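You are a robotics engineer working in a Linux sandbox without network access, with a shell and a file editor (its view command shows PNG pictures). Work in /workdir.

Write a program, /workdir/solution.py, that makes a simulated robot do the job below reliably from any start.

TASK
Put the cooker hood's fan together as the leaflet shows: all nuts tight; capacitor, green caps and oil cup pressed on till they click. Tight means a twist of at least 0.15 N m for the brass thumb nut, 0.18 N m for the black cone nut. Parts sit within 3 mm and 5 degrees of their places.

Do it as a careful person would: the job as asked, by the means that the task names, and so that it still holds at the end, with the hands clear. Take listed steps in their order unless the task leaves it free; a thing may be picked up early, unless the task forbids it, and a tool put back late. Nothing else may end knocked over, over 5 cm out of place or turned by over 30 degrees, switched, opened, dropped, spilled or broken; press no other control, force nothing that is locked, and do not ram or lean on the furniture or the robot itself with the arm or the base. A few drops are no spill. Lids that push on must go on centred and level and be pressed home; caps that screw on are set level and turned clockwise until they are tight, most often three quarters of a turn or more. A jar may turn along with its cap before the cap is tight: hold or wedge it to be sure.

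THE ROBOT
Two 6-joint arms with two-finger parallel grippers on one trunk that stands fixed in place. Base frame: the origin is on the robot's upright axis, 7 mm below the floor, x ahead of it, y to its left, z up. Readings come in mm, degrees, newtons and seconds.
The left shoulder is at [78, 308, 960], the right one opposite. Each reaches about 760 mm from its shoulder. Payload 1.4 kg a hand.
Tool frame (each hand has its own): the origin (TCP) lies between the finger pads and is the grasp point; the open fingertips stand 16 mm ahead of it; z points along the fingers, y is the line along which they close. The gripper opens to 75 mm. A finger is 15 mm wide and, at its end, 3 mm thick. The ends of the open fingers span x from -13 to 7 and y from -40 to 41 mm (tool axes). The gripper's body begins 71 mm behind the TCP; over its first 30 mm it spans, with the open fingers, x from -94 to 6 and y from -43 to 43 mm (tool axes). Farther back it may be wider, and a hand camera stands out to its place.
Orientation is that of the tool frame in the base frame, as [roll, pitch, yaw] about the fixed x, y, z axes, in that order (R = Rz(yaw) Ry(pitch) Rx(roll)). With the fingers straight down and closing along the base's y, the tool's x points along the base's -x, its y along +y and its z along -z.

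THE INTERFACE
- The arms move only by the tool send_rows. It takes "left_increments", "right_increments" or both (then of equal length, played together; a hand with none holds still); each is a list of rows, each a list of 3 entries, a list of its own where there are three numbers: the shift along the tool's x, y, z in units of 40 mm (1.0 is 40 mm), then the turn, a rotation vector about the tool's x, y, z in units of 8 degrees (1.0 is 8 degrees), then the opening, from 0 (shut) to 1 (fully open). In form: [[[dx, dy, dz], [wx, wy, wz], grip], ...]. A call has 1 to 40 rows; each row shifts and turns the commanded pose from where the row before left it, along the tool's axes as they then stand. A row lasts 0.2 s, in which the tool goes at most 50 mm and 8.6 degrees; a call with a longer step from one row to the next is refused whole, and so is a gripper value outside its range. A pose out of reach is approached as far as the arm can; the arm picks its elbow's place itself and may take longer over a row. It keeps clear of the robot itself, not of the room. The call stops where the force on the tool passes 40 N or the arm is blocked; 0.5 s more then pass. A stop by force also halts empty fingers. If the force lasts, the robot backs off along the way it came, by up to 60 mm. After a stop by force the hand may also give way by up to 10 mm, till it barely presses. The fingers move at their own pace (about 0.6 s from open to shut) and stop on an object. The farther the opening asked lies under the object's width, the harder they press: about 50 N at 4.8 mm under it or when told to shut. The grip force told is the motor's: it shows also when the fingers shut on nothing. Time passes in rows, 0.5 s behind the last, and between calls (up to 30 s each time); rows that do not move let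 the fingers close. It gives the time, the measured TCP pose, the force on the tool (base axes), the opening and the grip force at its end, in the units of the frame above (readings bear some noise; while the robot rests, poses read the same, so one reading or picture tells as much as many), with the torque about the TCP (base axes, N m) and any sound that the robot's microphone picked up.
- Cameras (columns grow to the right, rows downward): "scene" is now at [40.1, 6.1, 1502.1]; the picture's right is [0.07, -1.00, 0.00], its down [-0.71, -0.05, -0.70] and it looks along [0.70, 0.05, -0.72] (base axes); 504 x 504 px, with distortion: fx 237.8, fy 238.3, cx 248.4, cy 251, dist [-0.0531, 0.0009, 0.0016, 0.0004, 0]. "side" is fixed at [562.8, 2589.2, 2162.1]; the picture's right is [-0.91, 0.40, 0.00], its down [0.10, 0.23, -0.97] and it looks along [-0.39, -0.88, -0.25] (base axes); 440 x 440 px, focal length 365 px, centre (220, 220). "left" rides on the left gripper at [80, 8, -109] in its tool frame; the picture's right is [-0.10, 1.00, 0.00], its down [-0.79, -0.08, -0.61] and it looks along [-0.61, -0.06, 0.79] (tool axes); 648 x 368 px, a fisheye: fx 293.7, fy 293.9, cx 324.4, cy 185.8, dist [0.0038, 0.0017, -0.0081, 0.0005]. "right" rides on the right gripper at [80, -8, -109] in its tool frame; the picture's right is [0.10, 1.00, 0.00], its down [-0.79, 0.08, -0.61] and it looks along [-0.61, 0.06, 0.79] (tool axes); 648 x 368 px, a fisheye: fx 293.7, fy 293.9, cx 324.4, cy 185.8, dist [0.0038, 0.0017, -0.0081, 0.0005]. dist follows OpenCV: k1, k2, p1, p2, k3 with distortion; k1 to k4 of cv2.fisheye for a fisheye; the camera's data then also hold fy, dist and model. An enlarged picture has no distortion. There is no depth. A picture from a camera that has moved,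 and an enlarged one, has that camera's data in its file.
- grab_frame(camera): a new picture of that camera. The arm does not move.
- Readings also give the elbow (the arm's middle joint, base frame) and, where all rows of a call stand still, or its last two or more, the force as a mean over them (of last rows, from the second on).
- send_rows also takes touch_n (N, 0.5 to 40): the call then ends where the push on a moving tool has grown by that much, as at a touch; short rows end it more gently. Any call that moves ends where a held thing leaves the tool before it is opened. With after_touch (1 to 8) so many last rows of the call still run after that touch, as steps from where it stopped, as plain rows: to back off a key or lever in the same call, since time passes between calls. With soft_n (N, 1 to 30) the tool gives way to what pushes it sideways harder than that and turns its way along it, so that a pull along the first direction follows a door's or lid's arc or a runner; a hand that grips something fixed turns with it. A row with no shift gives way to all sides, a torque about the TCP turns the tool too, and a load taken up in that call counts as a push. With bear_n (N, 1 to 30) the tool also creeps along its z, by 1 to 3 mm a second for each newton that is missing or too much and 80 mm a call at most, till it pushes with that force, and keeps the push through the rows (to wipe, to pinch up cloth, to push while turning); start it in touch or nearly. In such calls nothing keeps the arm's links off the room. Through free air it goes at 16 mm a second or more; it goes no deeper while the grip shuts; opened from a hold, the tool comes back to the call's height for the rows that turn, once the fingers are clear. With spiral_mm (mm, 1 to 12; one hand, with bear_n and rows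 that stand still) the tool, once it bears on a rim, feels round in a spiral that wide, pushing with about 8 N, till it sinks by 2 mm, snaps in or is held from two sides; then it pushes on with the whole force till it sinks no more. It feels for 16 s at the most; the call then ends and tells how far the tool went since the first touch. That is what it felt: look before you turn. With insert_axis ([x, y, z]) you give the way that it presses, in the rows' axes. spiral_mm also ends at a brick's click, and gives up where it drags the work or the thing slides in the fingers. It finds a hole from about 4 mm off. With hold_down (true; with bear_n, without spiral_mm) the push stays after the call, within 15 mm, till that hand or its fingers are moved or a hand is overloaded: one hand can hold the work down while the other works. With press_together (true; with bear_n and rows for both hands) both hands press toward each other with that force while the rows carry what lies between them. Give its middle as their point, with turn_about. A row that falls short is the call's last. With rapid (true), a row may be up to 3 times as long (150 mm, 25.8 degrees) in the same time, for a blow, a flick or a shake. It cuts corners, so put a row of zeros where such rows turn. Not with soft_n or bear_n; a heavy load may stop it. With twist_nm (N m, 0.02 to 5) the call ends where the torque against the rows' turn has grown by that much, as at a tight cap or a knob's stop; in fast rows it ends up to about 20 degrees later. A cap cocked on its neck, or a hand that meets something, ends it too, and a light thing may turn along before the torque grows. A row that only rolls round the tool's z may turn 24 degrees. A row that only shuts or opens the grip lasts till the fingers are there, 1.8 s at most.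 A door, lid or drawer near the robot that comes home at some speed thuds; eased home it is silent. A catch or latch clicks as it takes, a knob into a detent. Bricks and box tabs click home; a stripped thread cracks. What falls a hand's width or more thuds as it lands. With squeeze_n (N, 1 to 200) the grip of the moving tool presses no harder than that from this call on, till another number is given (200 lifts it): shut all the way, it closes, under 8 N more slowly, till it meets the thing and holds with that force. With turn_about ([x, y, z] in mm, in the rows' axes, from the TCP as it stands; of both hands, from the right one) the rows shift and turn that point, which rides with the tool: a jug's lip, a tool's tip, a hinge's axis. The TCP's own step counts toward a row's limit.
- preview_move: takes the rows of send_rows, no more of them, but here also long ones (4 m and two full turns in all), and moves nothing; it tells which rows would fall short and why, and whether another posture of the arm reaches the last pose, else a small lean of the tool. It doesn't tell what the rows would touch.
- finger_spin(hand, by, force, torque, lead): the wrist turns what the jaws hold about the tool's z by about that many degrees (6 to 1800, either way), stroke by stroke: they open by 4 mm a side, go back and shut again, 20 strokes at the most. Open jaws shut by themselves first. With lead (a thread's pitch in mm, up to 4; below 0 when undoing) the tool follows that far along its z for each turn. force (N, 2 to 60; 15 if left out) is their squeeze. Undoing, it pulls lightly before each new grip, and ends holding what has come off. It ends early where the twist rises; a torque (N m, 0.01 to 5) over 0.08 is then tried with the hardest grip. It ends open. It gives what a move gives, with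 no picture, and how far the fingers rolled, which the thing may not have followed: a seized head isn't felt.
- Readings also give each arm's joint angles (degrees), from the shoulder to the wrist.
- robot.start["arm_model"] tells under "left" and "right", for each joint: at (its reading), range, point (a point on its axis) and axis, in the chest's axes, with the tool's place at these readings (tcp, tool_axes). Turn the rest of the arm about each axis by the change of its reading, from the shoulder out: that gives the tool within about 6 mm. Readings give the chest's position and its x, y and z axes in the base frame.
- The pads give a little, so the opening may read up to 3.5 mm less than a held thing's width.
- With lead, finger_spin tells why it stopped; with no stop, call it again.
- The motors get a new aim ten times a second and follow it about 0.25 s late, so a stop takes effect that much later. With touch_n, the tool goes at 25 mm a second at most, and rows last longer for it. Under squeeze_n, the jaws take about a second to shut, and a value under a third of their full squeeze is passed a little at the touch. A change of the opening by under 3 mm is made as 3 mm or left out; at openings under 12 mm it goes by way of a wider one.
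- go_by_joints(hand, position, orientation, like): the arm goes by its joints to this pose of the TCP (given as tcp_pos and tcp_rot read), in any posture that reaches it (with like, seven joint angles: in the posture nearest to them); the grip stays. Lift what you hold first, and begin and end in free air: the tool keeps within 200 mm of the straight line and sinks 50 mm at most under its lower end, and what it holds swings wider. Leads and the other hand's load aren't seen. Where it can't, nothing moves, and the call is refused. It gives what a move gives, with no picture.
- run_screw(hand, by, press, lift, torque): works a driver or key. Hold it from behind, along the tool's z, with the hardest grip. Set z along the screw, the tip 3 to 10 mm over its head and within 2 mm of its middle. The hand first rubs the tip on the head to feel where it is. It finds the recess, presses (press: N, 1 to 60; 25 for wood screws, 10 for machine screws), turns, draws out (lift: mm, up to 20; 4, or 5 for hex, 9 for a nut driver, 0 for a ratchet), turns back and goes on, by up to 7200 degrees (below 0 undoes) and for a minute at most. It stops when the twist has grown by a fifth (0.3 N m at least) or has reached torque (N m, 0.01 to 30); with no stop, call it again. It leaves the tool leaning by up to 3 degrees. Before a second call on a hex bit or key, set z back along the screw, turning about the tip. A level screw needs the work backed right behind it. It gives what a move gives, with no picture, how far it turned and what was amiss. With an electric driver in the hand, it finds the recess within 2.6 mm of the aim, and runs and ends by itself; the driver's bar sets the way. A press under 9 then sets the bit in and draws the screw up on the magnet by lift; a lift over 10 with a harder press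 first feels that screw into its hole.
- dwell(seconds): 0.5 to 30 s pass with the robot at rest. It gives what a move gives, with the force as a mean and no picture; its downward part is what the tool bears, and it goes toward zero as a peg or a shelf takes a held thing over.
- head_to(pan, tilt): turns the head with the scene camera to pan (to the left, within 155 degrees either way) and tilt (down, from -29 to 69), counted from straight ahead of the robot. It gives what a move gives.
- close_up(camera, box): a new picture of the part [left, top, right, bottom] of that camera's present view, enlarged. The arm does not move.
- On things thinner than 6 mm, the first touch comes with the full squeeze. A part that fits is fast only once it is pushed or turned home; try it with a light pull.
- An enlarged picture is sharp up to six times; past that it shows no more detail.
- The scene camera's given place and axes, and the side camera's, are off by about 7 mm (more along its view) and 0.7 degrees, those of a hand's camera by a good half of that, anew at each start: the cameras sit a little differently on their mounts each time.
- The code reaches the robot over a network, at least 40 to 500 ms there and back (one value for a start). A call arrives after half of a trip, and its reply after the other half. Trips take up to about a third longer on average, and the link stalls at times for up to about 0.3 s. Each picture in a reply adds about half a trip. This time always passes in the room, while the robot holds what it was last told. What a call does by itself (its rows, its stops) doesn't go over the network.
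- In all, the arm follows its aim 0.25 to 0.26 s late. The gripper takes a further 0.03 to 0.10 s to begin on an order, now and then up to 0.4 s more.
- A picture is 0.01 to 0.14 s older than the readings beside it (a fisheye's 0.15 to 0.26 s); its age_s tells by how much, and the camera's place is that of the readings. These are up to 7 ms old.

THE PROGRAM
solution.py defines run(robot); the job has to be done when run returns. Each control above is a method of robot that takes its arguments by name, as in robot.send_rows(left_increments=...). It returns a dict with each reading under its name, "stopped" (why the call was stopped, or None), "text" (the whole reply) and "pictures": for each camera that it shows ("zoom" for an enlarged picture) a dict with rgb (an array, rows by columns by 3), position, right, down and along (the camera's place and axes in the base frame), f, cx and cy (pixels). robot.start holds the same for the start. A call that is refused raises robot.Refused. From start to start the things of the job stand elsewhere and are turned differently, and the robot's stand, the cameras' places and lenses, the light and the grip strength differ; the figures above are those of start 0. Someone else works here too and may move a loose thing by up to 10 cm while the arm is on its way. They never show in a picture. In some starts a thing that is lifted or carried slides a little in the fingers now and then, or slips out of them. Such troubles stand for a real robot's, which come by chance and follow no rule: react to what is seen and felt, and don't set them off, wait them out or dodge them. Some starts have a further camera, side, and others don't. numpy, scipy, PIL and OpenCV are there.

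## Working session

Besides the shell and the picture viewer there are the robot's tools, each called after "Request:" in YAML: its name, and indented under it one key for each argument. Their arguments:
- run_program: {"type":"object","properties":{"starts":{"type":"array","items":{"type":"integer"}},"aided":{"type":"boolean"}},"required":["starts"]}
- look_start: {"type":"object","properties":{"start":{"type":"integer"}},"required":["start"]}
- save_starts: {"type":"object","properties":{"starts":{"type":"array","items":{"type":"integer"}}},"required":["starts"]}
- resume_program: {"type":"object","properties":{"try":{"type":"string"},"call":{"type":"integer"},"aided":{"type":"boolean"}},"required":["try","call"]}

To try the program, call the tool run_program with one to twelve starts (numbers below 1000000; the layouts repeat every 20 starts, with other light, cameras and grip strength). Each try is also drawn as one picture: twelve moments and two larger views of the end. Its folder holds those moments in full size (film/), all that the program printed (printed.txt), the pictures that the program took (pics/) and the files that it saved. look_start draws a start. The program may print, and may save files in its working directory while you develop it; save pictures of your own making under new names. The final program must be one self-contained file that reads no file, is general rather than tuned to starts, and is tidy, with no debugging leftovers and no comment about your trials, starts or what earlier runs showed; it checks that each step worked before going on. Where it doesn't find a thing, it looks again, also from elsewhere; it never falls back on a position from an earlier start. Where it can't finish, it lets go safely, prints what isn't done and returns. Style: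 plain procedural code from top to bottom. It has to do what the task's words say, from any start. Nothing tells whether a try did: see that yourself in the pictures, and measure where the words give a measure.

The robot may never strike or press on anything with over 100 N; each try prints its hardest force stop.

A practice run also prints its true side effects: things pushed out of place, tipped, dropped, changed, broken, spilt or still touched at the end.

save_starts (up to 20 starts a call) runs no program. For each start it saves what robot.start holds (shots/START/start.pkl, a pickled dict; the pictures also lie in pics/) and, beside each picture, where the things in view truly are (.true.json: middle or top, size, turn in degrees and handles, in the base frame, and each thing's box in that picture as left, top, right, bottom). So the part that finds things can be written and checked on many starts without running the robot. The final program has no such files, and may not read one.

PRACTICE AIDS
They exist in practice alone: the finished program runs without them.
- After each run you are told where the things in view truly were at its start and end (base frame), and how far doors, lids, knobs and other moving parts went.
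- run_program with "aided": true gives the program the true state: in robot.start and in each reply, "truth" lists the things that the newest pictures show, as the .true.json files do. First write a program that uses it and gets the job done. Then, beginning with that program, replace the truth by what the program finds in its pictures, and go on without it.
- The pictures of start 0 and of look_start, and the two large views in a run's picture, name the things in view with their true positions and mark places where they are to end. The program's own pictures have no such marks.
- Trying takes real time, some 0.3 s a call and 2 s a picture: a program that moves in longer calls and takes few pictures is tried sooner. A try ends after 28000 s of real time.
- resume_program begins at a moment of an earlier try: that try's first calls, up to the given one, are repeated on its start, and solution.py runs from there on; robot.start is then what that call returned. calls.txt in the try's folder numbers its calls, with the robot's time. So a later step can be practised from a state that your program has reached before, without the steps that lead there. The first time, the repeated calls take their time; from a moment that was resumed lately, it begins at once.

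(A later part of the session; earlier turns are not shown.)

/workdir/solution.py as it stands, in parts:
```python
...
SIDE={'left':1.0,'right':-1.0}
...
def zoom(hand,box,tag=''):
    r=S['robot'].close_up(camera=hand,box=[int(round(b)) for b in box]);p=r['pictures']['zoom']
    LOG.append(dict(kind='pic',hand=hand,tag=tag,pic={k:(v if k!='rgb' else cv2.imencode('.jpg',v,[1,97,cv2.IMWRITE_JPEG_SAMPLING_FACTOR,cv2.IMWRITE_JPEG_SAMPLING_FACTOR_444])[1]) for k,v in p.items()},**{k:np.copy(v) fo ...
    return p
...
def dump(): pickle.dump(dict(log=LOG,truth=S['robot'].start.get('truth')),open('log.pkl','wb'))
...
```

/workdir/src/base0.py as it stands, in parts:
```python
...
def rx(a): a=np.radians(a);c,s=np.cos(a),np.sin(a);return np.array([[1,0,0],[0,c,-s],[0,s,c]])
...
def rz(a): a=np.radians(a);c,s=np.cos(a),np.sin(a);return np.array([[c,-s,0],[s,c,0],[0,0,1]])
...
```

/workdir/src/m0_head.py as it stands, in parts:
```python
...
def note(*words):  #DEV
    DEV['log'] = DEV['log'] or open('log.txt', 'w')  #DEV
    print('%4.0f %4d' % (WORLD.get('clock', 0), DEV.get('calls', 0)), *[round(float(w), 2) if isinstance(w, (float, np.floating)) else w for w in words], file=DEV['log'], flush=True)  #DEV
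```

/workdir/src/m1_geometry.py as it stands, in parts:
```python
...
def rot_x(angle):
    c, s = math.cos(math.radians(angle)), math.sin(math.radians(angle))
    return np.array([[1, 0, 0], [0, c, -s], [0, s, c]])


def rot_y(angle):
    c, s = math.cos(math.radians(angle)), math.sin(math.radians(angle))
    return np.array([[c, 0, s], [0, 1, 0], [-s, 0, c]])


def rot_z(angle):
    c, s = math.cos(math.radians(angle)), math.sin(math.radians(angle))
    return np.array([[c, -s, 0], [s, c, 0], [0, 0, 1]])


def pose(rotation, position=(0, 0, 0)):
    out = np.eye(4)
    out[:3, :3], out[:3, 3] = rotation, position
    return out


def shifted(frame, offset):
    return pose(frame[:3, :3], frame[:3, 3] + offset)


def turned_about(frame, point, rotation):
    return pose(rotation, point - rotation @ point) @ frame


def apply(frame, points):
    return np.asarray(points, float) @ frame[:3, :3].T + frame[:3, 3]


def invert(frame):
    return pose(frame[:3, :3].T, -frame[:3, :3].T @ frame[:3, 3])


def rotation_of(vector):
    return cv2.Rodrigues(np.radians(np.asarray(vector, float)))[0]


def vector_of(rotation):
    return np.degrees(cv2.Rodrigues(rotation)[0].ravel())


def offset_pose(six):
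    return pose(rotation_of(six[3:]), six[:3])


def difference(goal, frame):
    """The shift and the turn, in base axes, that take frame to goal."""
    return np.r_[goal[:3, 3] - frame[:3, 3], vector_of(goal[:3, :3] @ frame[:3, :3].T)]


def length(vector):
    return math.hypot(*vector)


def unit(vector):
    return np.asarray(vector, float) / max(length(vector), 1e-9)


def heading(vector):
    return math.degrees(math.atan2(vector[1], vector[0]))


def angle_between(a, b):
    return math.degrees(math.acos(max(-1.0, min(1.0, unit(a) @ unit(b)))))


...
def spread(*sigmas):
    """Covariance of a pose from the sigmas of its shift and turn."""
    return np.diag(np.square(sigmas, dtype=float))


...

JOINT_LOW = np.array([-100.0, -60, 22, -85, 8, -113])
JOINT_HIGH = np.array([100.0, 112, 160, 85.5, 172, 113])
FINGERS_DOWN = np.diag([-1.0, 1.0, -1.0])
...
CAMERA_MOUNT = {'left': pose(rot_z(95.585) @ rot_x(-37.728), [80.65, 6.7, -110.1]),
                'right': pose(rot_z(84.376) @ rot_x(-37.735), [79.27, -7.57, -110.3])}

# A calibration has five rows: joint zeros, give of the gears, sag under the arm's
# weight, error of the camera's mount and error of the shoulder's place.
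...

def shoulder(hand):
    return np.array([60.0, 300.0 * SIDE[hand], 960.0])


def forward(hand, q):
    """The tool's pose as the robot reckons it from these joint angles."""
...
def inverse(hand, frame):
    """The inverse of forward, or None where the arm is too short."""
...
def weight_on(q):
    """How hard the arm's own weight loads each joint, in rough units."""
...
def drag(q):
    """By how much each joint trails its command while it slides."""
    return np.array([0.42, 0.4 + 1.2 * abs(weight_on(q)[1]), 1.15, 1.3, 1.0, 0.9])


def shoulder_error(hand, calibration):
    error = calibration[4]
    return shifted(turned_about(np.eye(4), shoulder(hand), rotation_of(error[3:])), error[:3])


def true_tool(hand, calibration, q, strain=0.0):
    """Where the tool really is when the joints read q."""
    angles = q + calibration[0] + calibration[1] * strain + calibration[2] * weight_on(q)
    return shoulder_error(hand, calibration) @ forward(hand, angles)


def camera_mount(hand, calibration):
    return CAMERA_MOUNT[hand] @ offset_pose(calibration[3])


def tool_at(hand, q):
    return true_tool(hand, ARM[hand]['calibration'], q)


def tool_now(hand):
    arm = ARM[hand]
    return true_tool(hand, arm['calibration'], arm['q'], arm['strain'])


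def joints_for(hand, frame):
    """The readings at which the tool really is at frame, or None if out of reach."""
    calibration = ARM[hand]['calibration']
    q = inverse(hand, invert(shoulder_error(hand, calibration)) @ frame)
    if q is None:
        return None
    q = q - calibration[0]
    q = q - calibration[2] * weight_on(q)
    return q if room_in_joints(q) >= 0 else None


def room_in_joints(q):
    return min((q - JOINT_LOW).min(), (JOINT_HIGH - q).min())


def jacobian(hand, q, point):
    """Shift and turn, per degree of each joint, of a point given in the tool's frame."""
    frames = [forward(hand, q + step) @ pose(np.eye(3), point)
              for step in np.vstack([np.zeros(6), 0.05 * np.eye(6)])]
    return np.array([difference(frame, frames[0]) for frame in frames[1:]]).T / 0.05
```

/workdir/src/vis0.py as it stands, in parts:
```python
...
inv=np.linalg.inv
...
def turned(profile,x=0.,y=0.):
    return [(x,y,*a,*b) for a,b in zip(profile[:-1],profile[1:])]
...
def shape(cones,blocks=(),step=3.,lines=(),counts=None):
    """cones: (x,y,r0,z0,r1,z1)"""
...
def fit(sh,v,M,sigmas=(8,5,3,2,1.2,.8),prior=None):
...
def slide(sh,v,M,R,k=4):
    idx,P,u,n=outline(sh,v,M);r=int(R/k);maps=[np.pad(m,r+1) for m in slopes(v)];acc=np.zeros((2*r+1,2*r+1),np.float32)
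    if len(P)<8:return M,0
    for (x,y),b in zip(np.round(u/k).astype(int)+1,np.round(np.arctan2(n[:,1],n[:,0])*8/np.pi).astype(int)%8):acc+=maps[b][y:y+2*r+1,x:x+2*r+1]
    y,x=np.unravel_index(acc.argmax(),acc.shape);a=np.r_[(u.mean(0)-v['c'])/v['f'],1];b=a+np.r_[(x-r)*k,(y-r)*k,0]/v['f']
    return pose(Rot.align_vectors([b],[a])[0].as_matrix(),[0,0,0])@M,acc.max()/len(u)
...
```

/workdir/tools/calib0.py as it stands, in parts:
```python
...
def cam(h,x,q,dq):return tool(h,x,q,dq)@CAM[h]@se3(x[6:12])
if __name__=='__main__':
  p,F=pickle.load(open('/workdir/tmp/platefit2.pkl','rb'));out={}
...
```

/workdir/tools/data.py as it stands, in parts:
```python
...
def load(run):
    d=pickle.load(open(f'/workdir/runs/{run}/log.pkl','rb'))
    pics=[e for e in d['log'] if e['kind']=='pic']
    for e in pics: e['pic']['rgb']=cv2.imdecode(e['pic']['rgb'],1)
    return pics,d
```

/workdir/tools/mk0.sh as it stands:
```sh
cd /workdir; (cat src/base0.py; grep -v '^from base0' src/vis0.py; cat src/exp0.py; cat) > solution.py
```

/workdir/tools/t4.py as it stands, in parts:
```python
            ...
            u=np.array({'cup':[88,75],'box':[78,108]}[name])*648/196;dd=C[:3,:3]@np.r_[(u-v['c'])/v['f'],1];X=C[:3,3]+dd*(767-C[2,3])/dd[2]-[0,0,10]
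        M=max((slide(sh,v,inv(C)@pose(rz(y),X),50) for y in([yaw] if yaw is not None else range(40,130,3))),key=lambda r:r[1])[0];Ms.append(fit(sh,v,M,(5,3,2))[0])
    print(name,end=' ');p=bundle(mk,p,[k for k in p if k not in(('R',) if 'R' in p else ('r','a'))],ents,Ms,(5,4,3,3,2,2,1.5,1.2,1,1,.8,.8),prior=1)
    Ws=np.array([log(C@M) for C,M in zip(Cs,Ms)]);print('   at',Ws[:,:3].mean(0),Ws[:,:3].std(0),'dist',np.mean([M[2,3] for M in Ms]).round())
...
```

View /workdir/tmp/a.png

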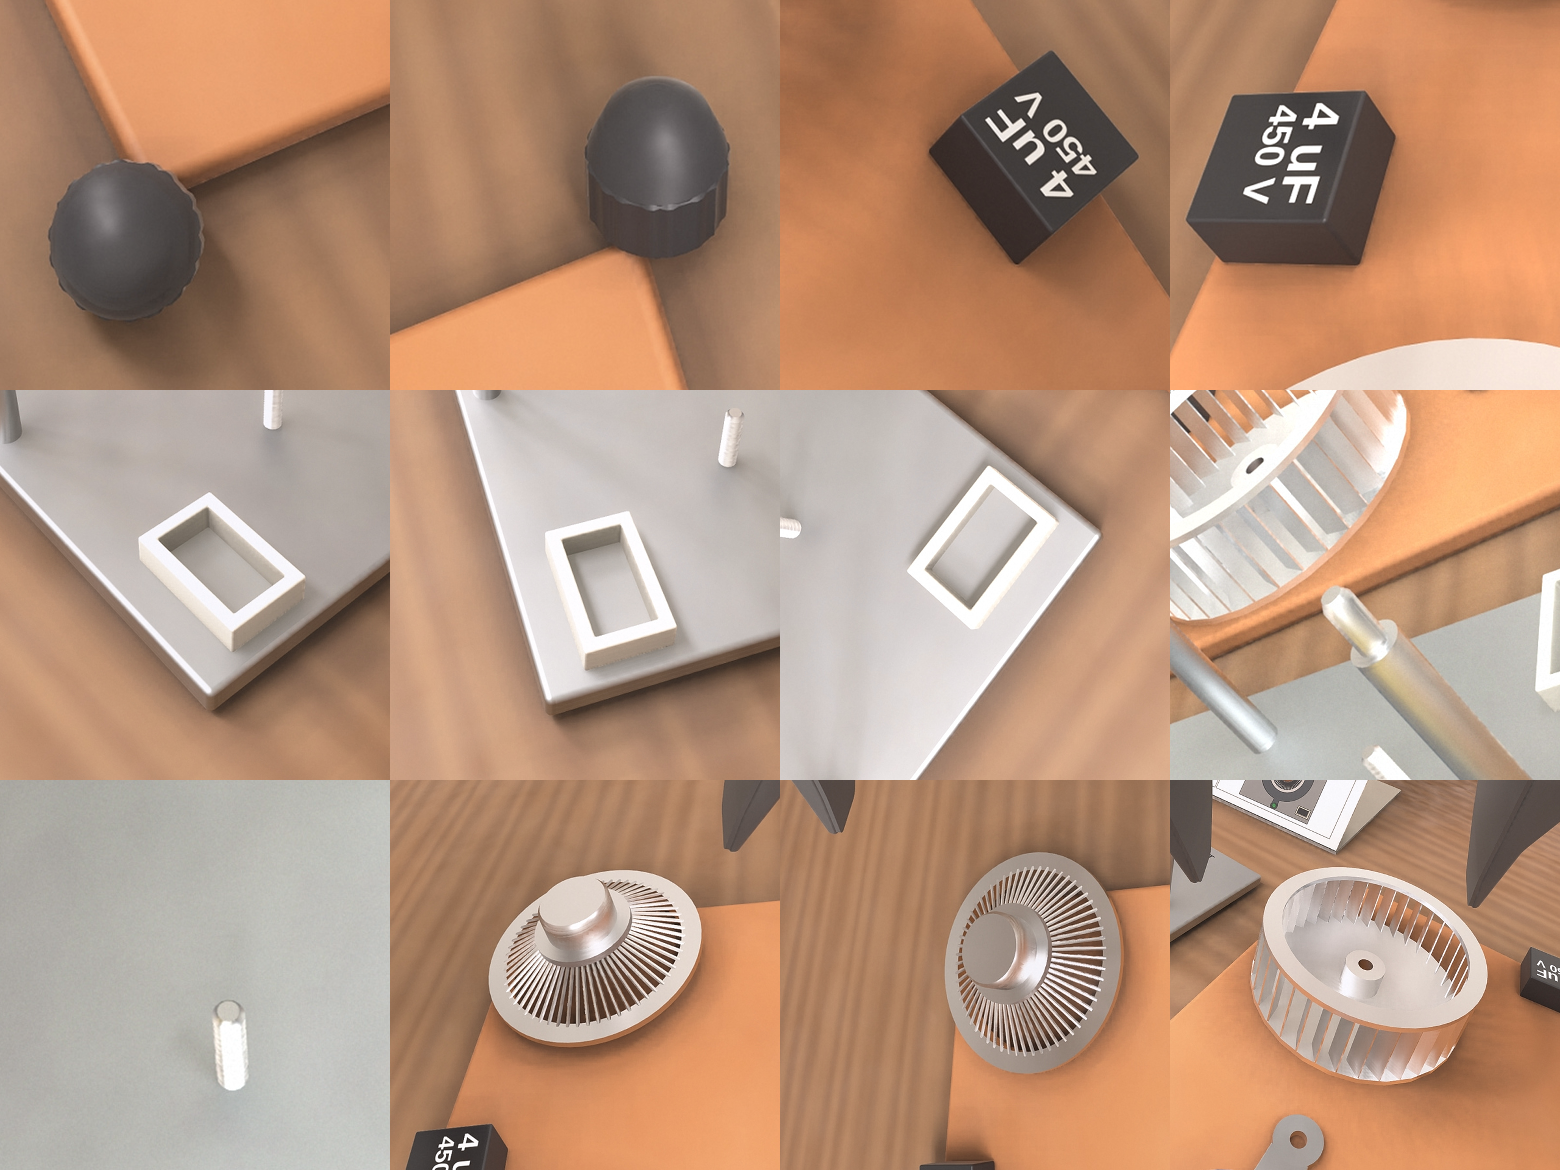

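```bash
cd /workdir/tools && python3 - <<'EOF'
s=open('t4.py').read()
a=s.index('J=[');b=s.index('ims=[]')
s=s[:a]+'''
def cone(p,c=None):return shape(turned([(0,0),(p['r'],0),(p['r'],p['z1']),(p['r1'],p['z1'])]+[(p['r1']*np.cos(t)**p['e'],p['z1']+(p['h']-p['z1'])*np.sin(t)) for t in np.radians([20,40,60,78])]+[(0,p['h'])]),step=1.5,counts=c)
def imp(p,c=None):return shape(turned([(p['hole'],0),(p['rb'],0),(p['rb'],p['z0']),(p['r2'],p['z0']),(p['r2'],p['z2']),(p['hole'],p['z2']),(p['hole'],0)])+turned([(p['r'],p['z1']),(p['r'],42),(p['r1'],42),(p['r1'],p['z1']),(p['r'],p['z1']),(p['r'],p['z0'])]),counts=c)
def nut(p,c=None):return shape(turned([(p['hole'],0),(p['rn'],0),(p['rn'],p['z0']),(p['r'],p['z0']),(p['r'],p['z1']),(p['r2'],18),(p['hole'],18),(p['hole'],0)]),step=1,counts=c)
J=[('cone',cone,dict(r=13.8,z1=14,r1=13,e=1.1,h=30),[0,1,2],[416,-430,752],0),('imp',imp,dict(r=64,rb=64,z0=3,z1=39,r1=54,r2=11,z2=20,hole=4.4),range(24,30),[618,-148,757],0),
('nut',nut,dict(hole=3.3,z0=8,r=11.2,z1=17,r2=10.5,rn=7),[57,58,59],[380,442,757],0),('cup',cap,dict(r=23,z1=27,r2=20,h=30),[3,4,5],None,0),('box',box,dict(a=16,b=17,h=18),[15,16,17],None,None)]
'''+s[b:]
s=s.replace("Ms.append(fit(sh,v,M,(5,3,2))[0])","""Ms.append(fit(sh,v,M,(5,3,2))[0])
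        if name=='cone':Ms[-1]=max((fit(sh,v,slide(sh,v,inv(C)@pose(rz(y)@rx(28),X),110)[0],(5,3,2)) for y in range(0,360,20)),key=lambda r:r[1])[0]""")
open('t12.py','w').write(s)
EOF
python3 t12.py; python3 - <<'EOF'
from calib0 import *
import vis0
P,d=load('017_start0');print([(i,e['hand']) for i,e in enumerate(P)])
p=pickle.load(open('/workdir/tmp/platefit2.pkl','rb'))[0];print({k:round(float(v),2) for k,v in p.items()})
EOF
```

```text
cone 0.321 {'r': 13.8, 'z1': 12.32, 'r1': 13.76, 'e': 0.91, 'h': 28.62}
   at [ 420.58 -427.62  748.83] [2.14 0.28 4.21] dist 298.0
imp 0.749 {'r': 64.0, 'rb': 63.78, 'z0': 2.98, 'z1': 42.0, 'r1': 53.93, 'r2': 11.99, 'z2': 17.96, 'hole': 4.34}
   at [ 617.83 -148.98  755.53] [0.52 0.51 0.42] dist 325.0
nut 0.629 {'hole': 3.36, 'z0': 6.89, 'r': 11.2, 'z1': 17.87, 'r2': 11.16, 'rn': 6.96}
   at [378.97 442.73 751.63] [1.79 1.29 0.95] dist 294.0
cup 0.828 {'r': 23.0, 'z1': 25.85, 'r2': 19.99, 'h': 28.93}
   at [ 538.78 -389.34  756.19] [0.25 0.6  0.43] dist 296.0
box 0.874 {'a': 16.0, 'b': 17.02, 'h': 17.48}
   at [ 713.74 -245.44  754.07] [0.53 2.11 1.54] dist 326.0
[(0, 'left'), (1, 'left'), (2, 'left'), (3, 'left'), (4, 'right'), (5, 'left'), (6, 'right'), (7, 'left'), (8, 'right'), (9, 'left'), (10, 'right'), (11, 'left'), (12, 'right'), (13, 'left'), (14, 'right'), (15, 'right'), (16, 'right'), (17, 'right')]
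{'th': 10.0, 'bot': 3.01, 'hx': 115.74, 'hy': 110.6, 'oy': -0.11, 'pr': 100.0, 'pa': 20.0, 'prad': 4.94, 'ph': 115.62, 'tr': 2.9, 'top': 128.87, 'sr': 62.04, 'srad': 2.63, 'sh': 34.96, 'sx0': 69.7, 'sx1': 110.27, 'sy0': -98.3, 'sy1': -71.75, 'sz': 20.35, 'wall': 3.84}
```

View /workdir/tmp/a.png

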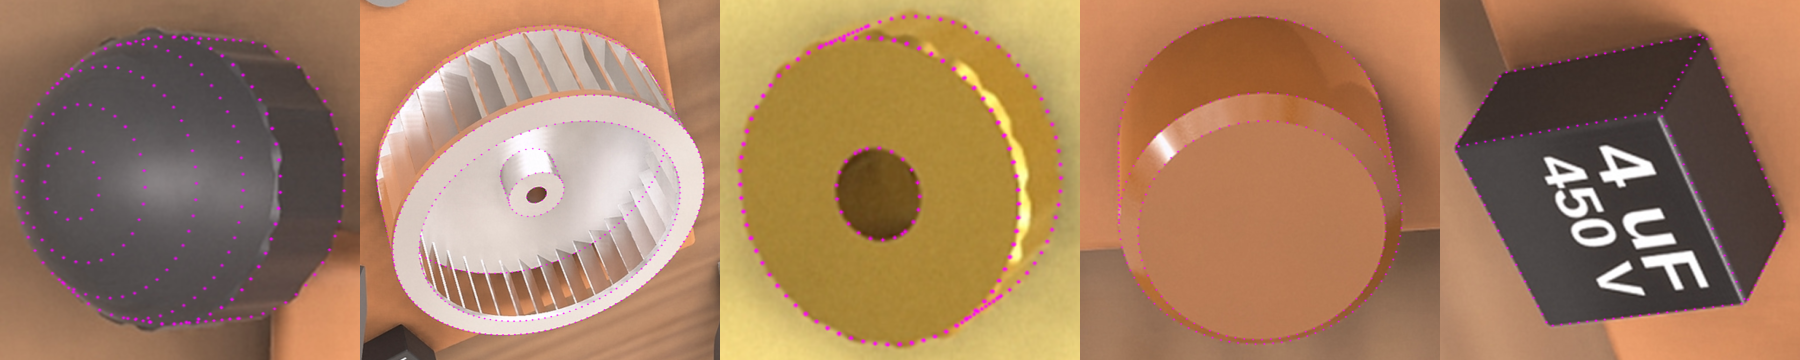

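```bash
cd /workdir && cat > src/m2_shapes.py <<'EOF'
# ------------------------------------------------------------------ shapes

def circle(radius, step):
    count = max(8, int(2 * math.pi * radius / step))
    angles = (np.arange(count) + 0.37) * 2 * math.pi / count
    return np.c_[np.cos(angles), np.sin(angles), np.zeros(count)]


def spaced(a, b, step):
    a, b = np.array(a, float), np.array(b, float)
    count = max(1, round(length(b - a) / step))
    return a + ((np.arange(count) + 0.5) / count)[:, None] * (b - a)


def make_shape(lathes, blocks=(), step=1.0):
    """A solid of turned pieces (centre, profile of radius and height) and blocks (low, high, yaw).

    It holds its creases and walls, which cameras see, and a skin of points for the
    hands to keep clear of.
    """
    cones, creases, tangents, walls, skin = [], [], [], [], []
    for (x, y), profile in lathes:
        profile = np.array(profile, float)
        for i, (radius, z) in enumerate(profile):
            ends = i in (0, len(profile) - 1)
            sharp = ends or angle_between(profile[i] - profile[i - 1], profile[i + 1] - profile[i]) > 32
            if radius and sharp and not (i and np.array_equal(profile[i], profile[0])):
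                ring = circle(radius, min(step, radius / 2.5))
                creases.append(ring * radius + (x, y, z))
                tangents.append(np.cross(UP, ring) * 2 * math.pi * radius / len(ring))
            skin.append(circle(radius, step + 3) * radius + (x, y, z))
        for a, b in zip(profile, profile[1:]):
            cones.append((x, y, *a, *b))
            skin += [circle(r, 2 * step + 4) * r + (x, y, z) for r, z in spaced(a, b, 2 * step + 4)]
            if a[1] != b[1]:
                levels = spaced(a, b, step)
                walls += [(x, y, r, z, (b[0] - a[0]) / (b[1] - a[1]), abs(b[1] - a[1]) / len(levels))
                          for r, z in levels]
    for low, high, yaw in blocks:
        for a, b in itertools.combinations(np.array(list(itertools.product(*zip(low, high)))), 2):
            if np.count_nonzero(a - b) == 1:
                line = spaced(a, b, step) @ rot_z(yaw).T
                creases.append(line)
                tangents.append(np.tile(rot_z(yaw) @ (b - a) / len(line), (len(line), 1)))
                skin.append(np.vstack([a, b, spaced(a, b, step + 3)]) @ rot_z(yaw).T)
    skin = np.vstack(skin)
    centre = np.array([0, 0, skin[:, 2].max() / 2])
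    return {'cones': np.reshape(cones, (-1, 6)), 'walls': np.reshape(walls, (-1, 6)),
            'blocks': [(np.array(low), np.array(high), rot_z(yaw)) for low, high, yaw in blocks],
            'creases': np.vstack(creases), 'tangents': np.vstack(tangents), 'skin': skin,
            'centre': centre, 'height': skin[:, 2].max(), 'girth': np.hypot(*skin.T[:2]).max(),
            'size': np.linalg.norm(skin - centre, axis=1).max()}


def tube(inner, outer, bottom, top):
    return [(inner, bottom), (outer, bottom), (outer, top), (inner, top), (inner, bottom)]


AXIS = (0.0, 0.0)
STUD_ANGLES, POST_ANGLES = (90, 210, 330), (20, 160, 270)
STUDS = [tuple(62 * rot_z(angle)[:2, 0]) for angle in STUD_ANGLES]
POSTS = [tuple(100 * rot_z(angle)[:2, 0]) for angle in POST_ANGLES]
PLATE_SLAB = np.array([115.75, 110.65, 10.0])
MAT_HEIGHT = 10.0

SHAPES = {
    'plate': make_shape(
        [(post, [(4.95, 10), (4.95, 115.8), (2.9, 115.8), (2.9, 128.7), (2, 129.7), (0, 129.7)]) for post in POSTS]
        + [(stud, [(2.65, 10), (2.65, 34.7), (1.9, 35.7), (0, 35.7)]) for stud in STUDS],
        [((-115.75, -110.65, 3), PLATE_SLAB, 0),
         ((69.7, -98.3, 10), (110.3, -94.45, 20.2), 0), ((69.7, -75.55, 10), (110.3, -71.7, 20.2), 0),
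         ((69.7, -98.3, 10), (73.55, -71.7, 20.2), 0), ((106.45, -98.3, 10), (110.3, -71.7, 20.2), 0)], 3.5),
    'capacitor': make_shape([], [((-16, -9, 0), (16, 9, 34), 0)], 1.5),
    'rubber mount': make_shape([(AXIS, tube(3.5, 10, 0, 12))]),
    'motor': make_shape(
        [(AXIS, [(0, 0), (26, 0), (26, 31), (4, 31), (4, 65), (3, 65), (3, 72), (2, 73), (0, 73)])]
        + [(stud, tube(3.8, 11, 0, 4)) for stud in STUDS],
        [((15, -9, 0), (56, 9, 4), angle) for angle in STUD_ANGLES], 2),
    'thumb nut': make_shape(
        [(AXIS, [(3.35, 0), (7, 0), (7, 7), (11.1, 7), (11.1, 17.3), (10.6, 18), (3.35, 18), (3.35, 0)])]),
    'spacer': make_shape([(AXIS, tube(4.4, 9, 0, 12))]),
    'impeller': make_shape(
        [(AXIS, [(4.4, 0), (64, 0), (64, 3), (12, 3), (12, 18), (4.4, 18), (4.4, 0)]),
         (AXIS, [(64, 3), (64, 42), (54, 42)])], step=2.5),
    'cone nut': make_shape(
        [(AXIS, [(0, 14), (4, 14), (4, 0), (13.8, 0), (13.8, 13), (13.2, 13), (12.6, 18.5),
                 (10.4, 23.7), (7, 27.5), (3.2, 29.5), (0, 29.9)])]),
    'housing': make_shape(
        [(AXIS, [(78, 104), (78, 0), (81, 0), (81, 108), (53, 108), (53, 122), (50, 122), (50, 105)])]
        + [(post, tube(3.9, 11, 104, 108)) for post in POSTS],
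        [((-27.5, 74, 66), (27.5, 114.5, 105), 0)]
        + [((70, -9, 104), (94, 9, 108), angle) for angle in POST_ANGLES], 3),
    'green cap': make_shape([(AXIS, [(0, 12), (3.4, 12), (3.4, 0), (8, 0), (8, 16), (6, 18), (0, 18)])]),
    'grease guard': make_shape(
        [(AXIS, [(49, 0), (49, 8.5), (55, 8.5), (55, 11.5), (45, 11.5), (24.5, 24.5), (24.5, 27.5),
                 (18, 27.5), (18, 40.6), (16.6, 42), (0, 42)])], step=2.5),
    'oil cup': make_shape(
        [(AXIS, [(0, 26), (18.5, 26), (18.5, 0), (23, 0), (23, 26), (20, 29), (0, 29)])], step=1.5),
}
EOF
cat > src/m3_arm.py <<'EOF'
# -------------------------------------------------------------- arm control

STIFFNESS = np.array([80.0, 80, 80, 10, 10, 10])      # N m for each radian
REST_BIAS = np.array([0, -0.2, -0.3, 0, 0, 0])
GEAR_GIVE = np.array([0.17, 0.04, 0, 0.03, 0.14, 0.11])
MASS = {'motor': 0.15, 'housing': 0.15, 'impeller': 0.05, 'grease guard': 0.04}


def take_readings(reply):
    WORLD['clock'] = reply['clock']  #DEV
    DEV['calls'] = DEV.get('calls', -1) + 1  #DEV
    for hand, arm in ARM.items():
        q = np.delete(np.array(reply[hand + '_joint angles']), 2)
        lever = jacobian(hand, q, (0, 0, 0))[:3]
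        miss = reply[hand + '_tcp_pos'] - forward(hand, q)[:3, 3]
        store_joints(hand, q + np.linalg.solve(lever.T @ lever + 3 * np.eye(6), lever.T @ miss))
        arm['read'] = reply[hand + '_tcp_pos'], reply[hand + '_tcp_rot']
        arm['width'] = reply[hand + '_width']
        arm['force'] = np.array(reply[hand + '_contact_force'])
        arm['torque'] = np.array(reply[hand + '_wrist_torque'])


def store_joints(hand, q):
    """Keeps the joint angles, less what the gears give under the present command."""
    arm = ARM[hand]
    strain = arm.setdefault('aim', q) - q - REST_BIAS
    arm['q'] = q - GEAR_GIVE * np.clip(strain / drag(q), -1, 1)


def go_by_joints(hand, position, orientation):
    """A move that also sets the command anew, so that it is known again."""
    roll, pitch, yaw = orientation
    aim = inverse(hand, pose(rot_z(yaw) @ rot_y(pitch) @ rot_x(roll), position))
    try:
        reply = WORLD['robot'].go_by_joints(hand=hand, position=list(position), orientation=list(orientation))
    except WORLD['robot'].Refused:
        note('REFUSED go_by_joints', traceback.format_exc()[-200:])  #DEV
        ARM[hand]['aim'] = ARM[hand]['q']
        return
    ARM[hand]['aim'] = ARM[hand]['q'] if aim is None else aim
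    take_readings(reply)


def send(hand, aims, **options):
    """Plays joint commands as rows, and tells whether they all ran."""
    arm = ARM[hand]
    fine = [arm['aim']]
    for aim in aims:
        step = difference(forward(hand, aim), forward(hand, fine[-1]))
        pieces = 1 + int(max(length(step[:3]) / 46, length(step[3:]) / 8.3))
        fine += list(np.linspace(fine[-1], aim, pieces + 1)[1:])
    frames = [forward(hand, aim) for aim in fine]
    steps = [invert(a) @ b for a, b in zip(frames, frames[1:])]
    rows = [[(step[:3, 3] / 40).tolist(), (vector_of(step[:3, :3]) / 8).tolist(), float(arm['opening']) / 75]
            for step in steps]
    arm['aim'] = fine[-1]
    for first in range(0, len(rows), 40):
        reply = WORLD['robot'].send_rows(**{hand + '_increments': rows[first:first + 40]}, **options)
        take_readings(reply)
        WORLD['clicks'] += 'click' in reply['text']
        odd = [l for l in reply['text'].split('\n') if not l.startswith(('left_', 'right_', 'chest', 'head', 'clock', 'right joints', 'left joints'))]  #DEV
        if odd: note('REPLY', hand, odd)  #DEV
        if reply['stopped'] or 'out of reach' in reply['text']:
            arm['torque_at_stop'] = arm['torque']
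            go_by_joints(hand, *arm['read'])
            return False
    return True


def lean(hand, q, force, point):
    """The extra command with which a point of the tool pushes with this force."""
    return jacobian(hand, q, point)[:3].T @ force * math.degrees(1) ** 2 / 1000 / STIFFNESS


def at_rest(hand, q):
    """The command that holds the joints at q without pulling them either way."""
    part = ARM[hand]['part']
    if part is None or part['kind'] not in MASS:
        return q + REST_BIAS
    middle = apply(ARM[hand]['hold'], SHAPES[part['kind']]['centre'])
    return q + REST_BIAS + lean(hand, q, 9.81 * MASS[part['kind']] * UP, middle)


def leading_aims(hand, path):
    """Commands that run ahead of a joint path by just what friction takes."""
    q = ARM[hand]['q']
    way = np.clip((ARM[hand]['aim'] - at_rest(hand, q)) / drag(q), -1, 1)
    aims = []
    for last, q in zip([q] + list(path), path):
        way = np.clip(way + (q - last) / 0.3, -1, 1)
        aims.append(at_rest(hand, q) + way * drag(q))
    return aims


def follow(hand, path):
    aims = leading_aims(hand, path)
    return send(hand, aims + [aims[-1], at_rest(hand, path[-1])])


def paced(hand, corners, speed):
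    """Rows along joint-space corners, at most speed mm each, easing in and out."""
    dense = [corners[0]] + [q for a, b in zip(corners, corners[1:]) for q in np.linspace(a, b, 9)[1:]]
    frames = [forward(hand, q) for q in dense]
    steps = [difference(b, a) for a, b in zip(frames, frames[1:])]
    times = np.cumsum([0] + [max(length(s[:3]) / speed, length(s[3:]) / 7.8, 1e-6) for s in steps])
    count = math.ceil(times[-1] + 2)
    rates = np.minimum(np.minimum(np.arange(1, count + 1) / 2, np.arange(count, 0, -1) / 3.3 - 0.12), 1)
    moments = np.cumsum(rates) / rates.sum() * times[-1]
    return list(np.array([np.interp(moments, times, column) for column in np.array(dense).T]).T)


def straight(hand, start, goal):
    """Joint angles along a straight line, as far as the arm reaches."""
    step = difference(goal, start)
    count = 1 + int(max(length(step[:3]) / 12, length(step[3:]) / 5))
    frames = [pose(rotation_of(step[3:] * t) @ start[:3, :3], start[:3, 3] + step[:3] * t)
              for t in np.linspace(0, 1, count + 1)[1:]]
    return list(itertools.takewhile(lambda q: q is not None, (joints_for(hand, f, -2.5) for f in frames)))


def glide(hand, goal, speed=12):
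    """Moves the tool along a straight line."""
    corners = straight(hand, tool_now(hand), goal)
    return bool(corners) and follow(hand, paced(hand, [ARM[hand]['q']] + corners, speed))


def nudge(hand, step):
    """Shifts sticking joints by fractions of a degree, with one short kick."""
    arm = ARM[hand]
    before = arm['q']
    if np.abs(step).max() > 1:
        follow(hand, [before + step * t for t in (0.5, 0.85, 1)])
        return
    way = np.sign(step) * (np.abs(step) > 0.04)
    which = (way > 0).astype(int), np.arange(6)
    kick = way * (drag(before) + arm['stiction'][which] + 2.1 * np.abs(step))
    send(hand, [at_rest(hand, before) + kick, at_rest(hand, before + step)])
    short = way * (before + step - arm['q'])
    arm['stiction'][which] = np.clip(arm['stiction'][which] + np.clip(0.8 * short, -0.25, 0.25), -0.8, 2)


def correction(hand, error, point, yaw_lever=0.0):
    """The step of the shoulder and the wrist joints that removes a small error."""
    weights = np.array([1, 1, 1, 0, 0, math.radians(yaw_lever)])
    joints = [1, 3, 4, 5] if yaw_lever else [1, 3, 4]
    lever = jacobian(hand, ARM[hand]['q'], point)[:, joints] * weights[:, None]
    step = np.zeros(6)
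    step[joints] = np.linalg.solve(lever.T @ lever + 0.02 * np.eye(len(joints)), lever.T @ (weights * error))
    return step


def trim(hand, goal, within=1.2, tries=4):
    """Brings the TCP the last millimetres to its goal."""
    for _ in range(tries):
        error = difference(goal, tool_now(hand))
        if length(error[:3]) < within:
            break
        nudge(hand, np.clip(correction(hand, error, (0, 0, 0)), -2, 2))


def set_jaws(hand, opening, squeeze=200):
    ARM[hand]['opening'] = min(75, opening)
    send(hand, [ARM[hand]['aim']] * (2 if squeeze == 200 else 4), squeeze_n=squeeze)


def relax(hand):
    send(hand, [at_rest(hand, ARM[hand]['q'])])
EOF
cat > src/m4_paths.py <<'EOF'
# ------------------------------------------------------------ keeping clear

# The gripper's body, its motor and wrist, the camera's stalk and the camera.
HAND_BOXES = np.array([[(-96, -45, -103), (8, 45, -66)], [(-79, -35, -215), (-9, 35, -101)],
                       [(-12, -18, -165), (80, 18, -115)], [(55, -30, -142), (107, 30, -90)]], float)
FINGER_DEPTHS = np.array([0, 3, 8, 14, 27.6, 61, 74, 87])           # back from the tip
FINGER_THICKNESS = np.array([2.3, 3, 3.9, 4.9, 7.3, 21.5, 27, 27])
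FINGER_TIP = 16.0
HOME = np.array([25.0, -15, 100, 75, 90, 0])


def box_corners(box):
    return np.array(list(itertools.product(*zip(*box))))


BODY_CORNERS = np.vstack([box_corners(box) for box in HAND_BOXES])
FINGER_CORNERS = np.array([(x, y, FINGER_TIP - depth) for depth, thickness in zip(FINGER_DEPTHS, FINGER_THICKNESS)
                           for x in (7, 0, -6.3 - 0.69 * depth) for y in (0, thickness)])


def finger_corners(width, side):
    return (FINGER_CORNERS + (0, width / 2, 0)) * (1, side, 1)


def gap_to_hand(points, width):
    """Least distance from the hand to points given in the tool's frame."""
    points = points[(np.abs(points - (5, 0, -100)) < (130, 95, 145)).all(axis=1)]
    if not len(points):
        return 25.0
    x, out, depth = points[:, 0], np.abs(points[:, 1]) - width / 2, FINGER_TIP - points[:, 2]
    fingers = np.max([-depth, x - 7, (-6.3 - 0.69 * depth - x) * 0.82, -out,
                      out - np.interp(depth, FINGER_DEPTHS, FINGER_THICKNESS), depth - 87], axis=0)
    boxes = np.maximum(HAND_BOXES[:, :1] - points, points - HAND_BOXES[:, 1:]).max(axis=2)
    return min(fingers.min(), boxes.min())


def slabs():
    """The low things that lie on the table, each as its pose and its far top corner."""
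    return WORLD['mats'] + [(WORLD['plate']['pose'], PLATE_SLAB)]


def gap_to_ground(points):
    """Least distance to table, mats and plate; from above, 2 mm closer counts as the same."""
    gap = points[:, 2].min() - WORLD['table'] + 2
    for frame, corner in slabs():
        local = apply(invert(frame), points)
        beside = (np.abs(local[:, :2]) - corner[:2]).max(axis=1)
        gap = min(gap, np.maximum(beside, local[:, 2] - corner[2] + 2).min())
    return gap


def pose_of(thing):
    """A fitted part rides with the plate."""
    return WORLD['plate']['pose'] @ thing['seat'] if 'seat' in thing else thing['pose']


def middle_of(thing):
    return apply(pose_of(thing), SHAPES[thing['kind']]['centre'])


def things(*but):
    """All known things that no hand holds."""
    left_out = [id(thing) for thing in but] + [id(arm['part']) for arm in ARM.values()]
    return [thing for thing in [WORLD['plate']] + WORLD['parts'] if id(thing) not in left_out]


def obstacles(*but, near=None):
    skins = [apply(pose_of(thing), SHAPES[thing['kind']]['skin']) for thing in things(*but)]
    points = np.vstack(skins + [WORLD['walls']])
    return points if near is None else points[np.linalg.norm(points - near, axis=1) < 230]


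def clearance(tool, width, points, load=None):
    """Least distance of the hand, and of its load (shape and hold), from everything."""
    local = apply(invert(tool), points)
    corners = np.vstack([BODY_CORNERS, finger_corners(width, 1), finger_corners(width, -1)])
    gap = min(gap_to_hand(local, width), gap_to_ground(apply(tool, corners)))
    if load:
        shape, hold = load
        x, y, z = apply(invert(hold), local).T
        around = np.max([np.hypot(x, y) - shape['girth'], -z, z - shape['height']], axis=0)
        gap = min(gap, around.min(initial=99), gap_to_ground(apply(tool @ hold, shape['skin'][::5])))
    return gap


def load_of(hand):
    part = ARM[hand]['part']
    return part and (SHAPES[part['kind']], ARM[hand]['hold'])


def stepping_stones(hand, q):
    """Postures above and nearer than q, through which a path may go."""
    tool = tool_at(hand, q)
    outward = rot_z(-SIDE[hand] * q[0])
    stones = [np.r_[q[0], -5, 85, 60, 90, q[5] / 2], np.r_[q[0], HOME[1:]]]
    for rise, back in ((30, 0), (70, 0), (120, 0), (50, 60), (130, 60), (200, 40), (200, 130)):
        for pitch in (0, 8, 16, 28, 45):
            leaning = turned_about(tool, tool[:3, 3], rotation_of(-pitch * outward[:, 1]))
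            stone = joints_for(hand, shifted(leaning, rise * UP - back * outward[:, 0]), 2)
            if stone is not None:
                stones.append(stone)
                break
    return stones


def find_path(hand, goal, margin):
    """The shortest clear way over stepping stones, as joint-space corners, or None."""
    arm = ARM[hand]
    points, load, width = obstacles(), load_of(hand), max(arm['width'], arm['opening'])
    nodes = [arm['q'], goal] + stepping_stones(hand, arm['q']) + stepping_stones(hand, goal)
    frames = [tool_at(hand, q) for q in nodes]
    ends = [(frame[:3, 3], clearance(frame, width, points, load) - 1) for frame in frames[:2]]

    def span(i, j):
        step = difference(frames[i], frames[j])
        return length(step[:3]) + 2 * length(step[3:])

    def is_clear(i, j):
        for q in np.linspace(nodes[i], nodes[j], 2 + int(span(i, j) / 14))[1:]:
            tool = tool_at(hand, q)
            needed = min([margin] + [gap + 0.2 * length(tool[:3, 3] - end) for end, gap in ends])
            if clearance(tool, width, points, load) < needed:
                return False
        return True

    queue, reached = [(0.0, 0.0, [0])], set()
    while queue:
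        _, cost, route = heapq.heappop(queue)
        here = route[-1]
        if here in reached or (here and not is_clear(route[-2], here)):
            continue
        if here == 1:
            return [nodes[i] for i in route]
        reached.add(here)
        for there in set(range(len(nodes))) - reached:
            total = cost + span(here, there) + 20
            heapq.heappush(queue, (total + span(there, 1), total, route + [there]))
    return None


def travel(hand, goal):
    """Takes an arm to these joint angles, clear of all known things and of the other arm."""
    if goal is not HOME and np.abs(ARM[OTHER[hand]]['q'] - HOME).max() > 10:
        travel(OTHER[hand], HOME)
    corners = find_path(hand, goal, 22) or find_path(hand, goal, 8)
    if not corners: note('NO PATH', hand, ARM[hand]['q'], goal)  #DEV
    return bool(corners) and follow(hand, paced(hand, corners, 40))
EOF
cat > src/m5_vision.py <<'EOF'
# ------------------------------------------------------------------- seeing

FISHEYE_FOCAL, FISHEYE_CENTRE, FISHEYE_SIZE = 293.8, np.array([324.0, 185.0]), np.array([648, 368])


def camera_now(hand):
    return tool_now(hand) @ camera_mount(hand, ARM[hand]['calibration'])


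def take_view(hand, centre, half):
    """An enlarged picture of a square of the hand camera's frame."""
    half = min(max(half, 54), 184)
    centre = np.clip(centre, half, FISHEYE_SIZE - half)
    box = [int(round(edge)) for edge in np.r_[centre - half, centre + half]]
    picture = WORLD['robot'].close_up(camera=hand, box=box)['pictures']['zoom']
    DEV['calls'] += 1  #DEV
    axes = np.array([picture['right'], picture['down'], picture['along']]).T
    q = inverse(hand, pose(axes, picture['position']) @ invert(CAMERA_MOUNT[hand]))
    if q is not None:
        store_joints(hand, q)
    view = {'rgb': picture['rgb'], 'focal': picture['f'], 'centre': np.array([picture['cx'], picture['cy']]) - 0.5,
            'hand': hand, 'q': ARM[hand]['q'], 'camera': camera_now(hand)}
    view['free'] = free_pixels(view, tool_now(hand), ARM[hand]['width'])
    DEV['n'] += 1; view['n'] = DEV['n']; view['width'] = ARM[hand]['width']; view['tool'] = tool_now(hand)  #DEV
    pickle.dump({k: (v if k != 'rgb' else cv2.imencode('.jpg', v, [1, 96, cv2.IMWRITE_JPEG_SAMPLING_FACTOR, cv2.IMWRITE_JPEG_SAMPLING_FACTOR_444])[1]) for k, v in view.items() if k != 'free'}, open('view%03d.pkl' % DEV['n'], 'wb'))  #DEV
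    return view


def photograph(hand, point, radius):
    """An enlarged picture of a ball in space."""
    seen = apply(invert(camera_now(hand)), point)
    centre = FISHEYE_CENTRE + FISHEYE_FOCAL * math.atan2(length(seen[:2]), seen[2]) * unit(seen[:2])
    return take_view(hand, centre, FISHEYE_FOCAL * math.atan(radius / length(seen)))


def project(view, points):
    seen = apply(invert(view['camera']), points)
    return seen[..., :2] / np.maximum(seen[..., 2:], 1) * view['focal'] + view['centre']


def back_project(view, pixel, height):
    ray = view['camera'][:3, :3] @ np.r_[(pixel - view['centre']) / view['focal'], 1]
    return view['camera'][:3, 3] + ray * (height - view['camera'][2, 3]) / min(ray[2], -0.05)


def free_pixels(view, tool, width):
    """Marks what the hand's own fingers and body leave uncovered."""
    free = np.zeros(view['rgb'].shape[:2], np.uint8)
    free[2:-2, 2:-2] = 1
    border = int(view['focal'] * (0.012 if WORLD['mats'] else 0.04))
    pieces = [finger_corners(width, side)[rows] for side in (1, -1) for rows in (slice(30), slice(24, None))]
    for corners in pieces + [box_corners(HAND_BOXES[0])]:
        hull = cv2.convexHull(project(view, apply(tool, corners)).astype(np.int32))
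        cv2.fillConvexPoly(free, hull, 0)
        cv2.polylines(free, [hull], True, 0, 2 * border + 1)
    return free


def is_free(view, pixels):
    cells = np.clip(np.round(pixels).astype(int), 0, np.array(view['free'].shape[::-1]) - 1)
    return view['free'][cells[..., 1], cells[..., 0]] > 0


def gradients(view):
    if 'gradients' not in view:
        image = 20 * np.sqrt(cv2.GaussianBlur(view['rgb'].astype(np.float32), (0, 0), 0.9) + 10)
        view['gradients'] = [cv2.Sobel(image, -1, 1, 0, scale=0.125), cv2.Sobel(image, -1, 0, 1, scale=0.125)]
    return view['gradients']


def edge_maps(view):
    """Edge strength in each of eight directions, at a quarter of the picture's size."""
    if 'edge_maps' not in view:
        gx, gy = gradients(view)
        xx, yy, xy = [cv2.pyrDown(cv2.transform(product, np.ones((1, 3)))) for product in (gx * gx, gy * gy, gx * gy)]
        view['edge_maps'] = []
        for angle in np.arange(8) * math.pi / 8:
            c, s = math.cos(angle), math.sin(angle)
            power = xx * (c * c) + yy * (s * s) + xy * (2 * c * s)
            strength = power / (power + 8) * np.square(np.square(power / (xx + yy + 1e-6)))
            coarse = cv2.dilate(strength, np.ones((3, 3), np.uint8))[::2, ::2]
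            view['edge_maps'].append(cv2.GaussianBlur(coarse, (0, 0), 0.7))
    return view['edge_maps']


def hidden_by(shape, frame, points, eye):
    """Which points this solid hides from the eye."""
    back = np.linalg.inv(frame)
    points, eye = apply(back, points), apply(back, eye)
    far = np.linalg.norm(eye - points, axis=1, keepdims=True)
    rays = (eye - points) / far
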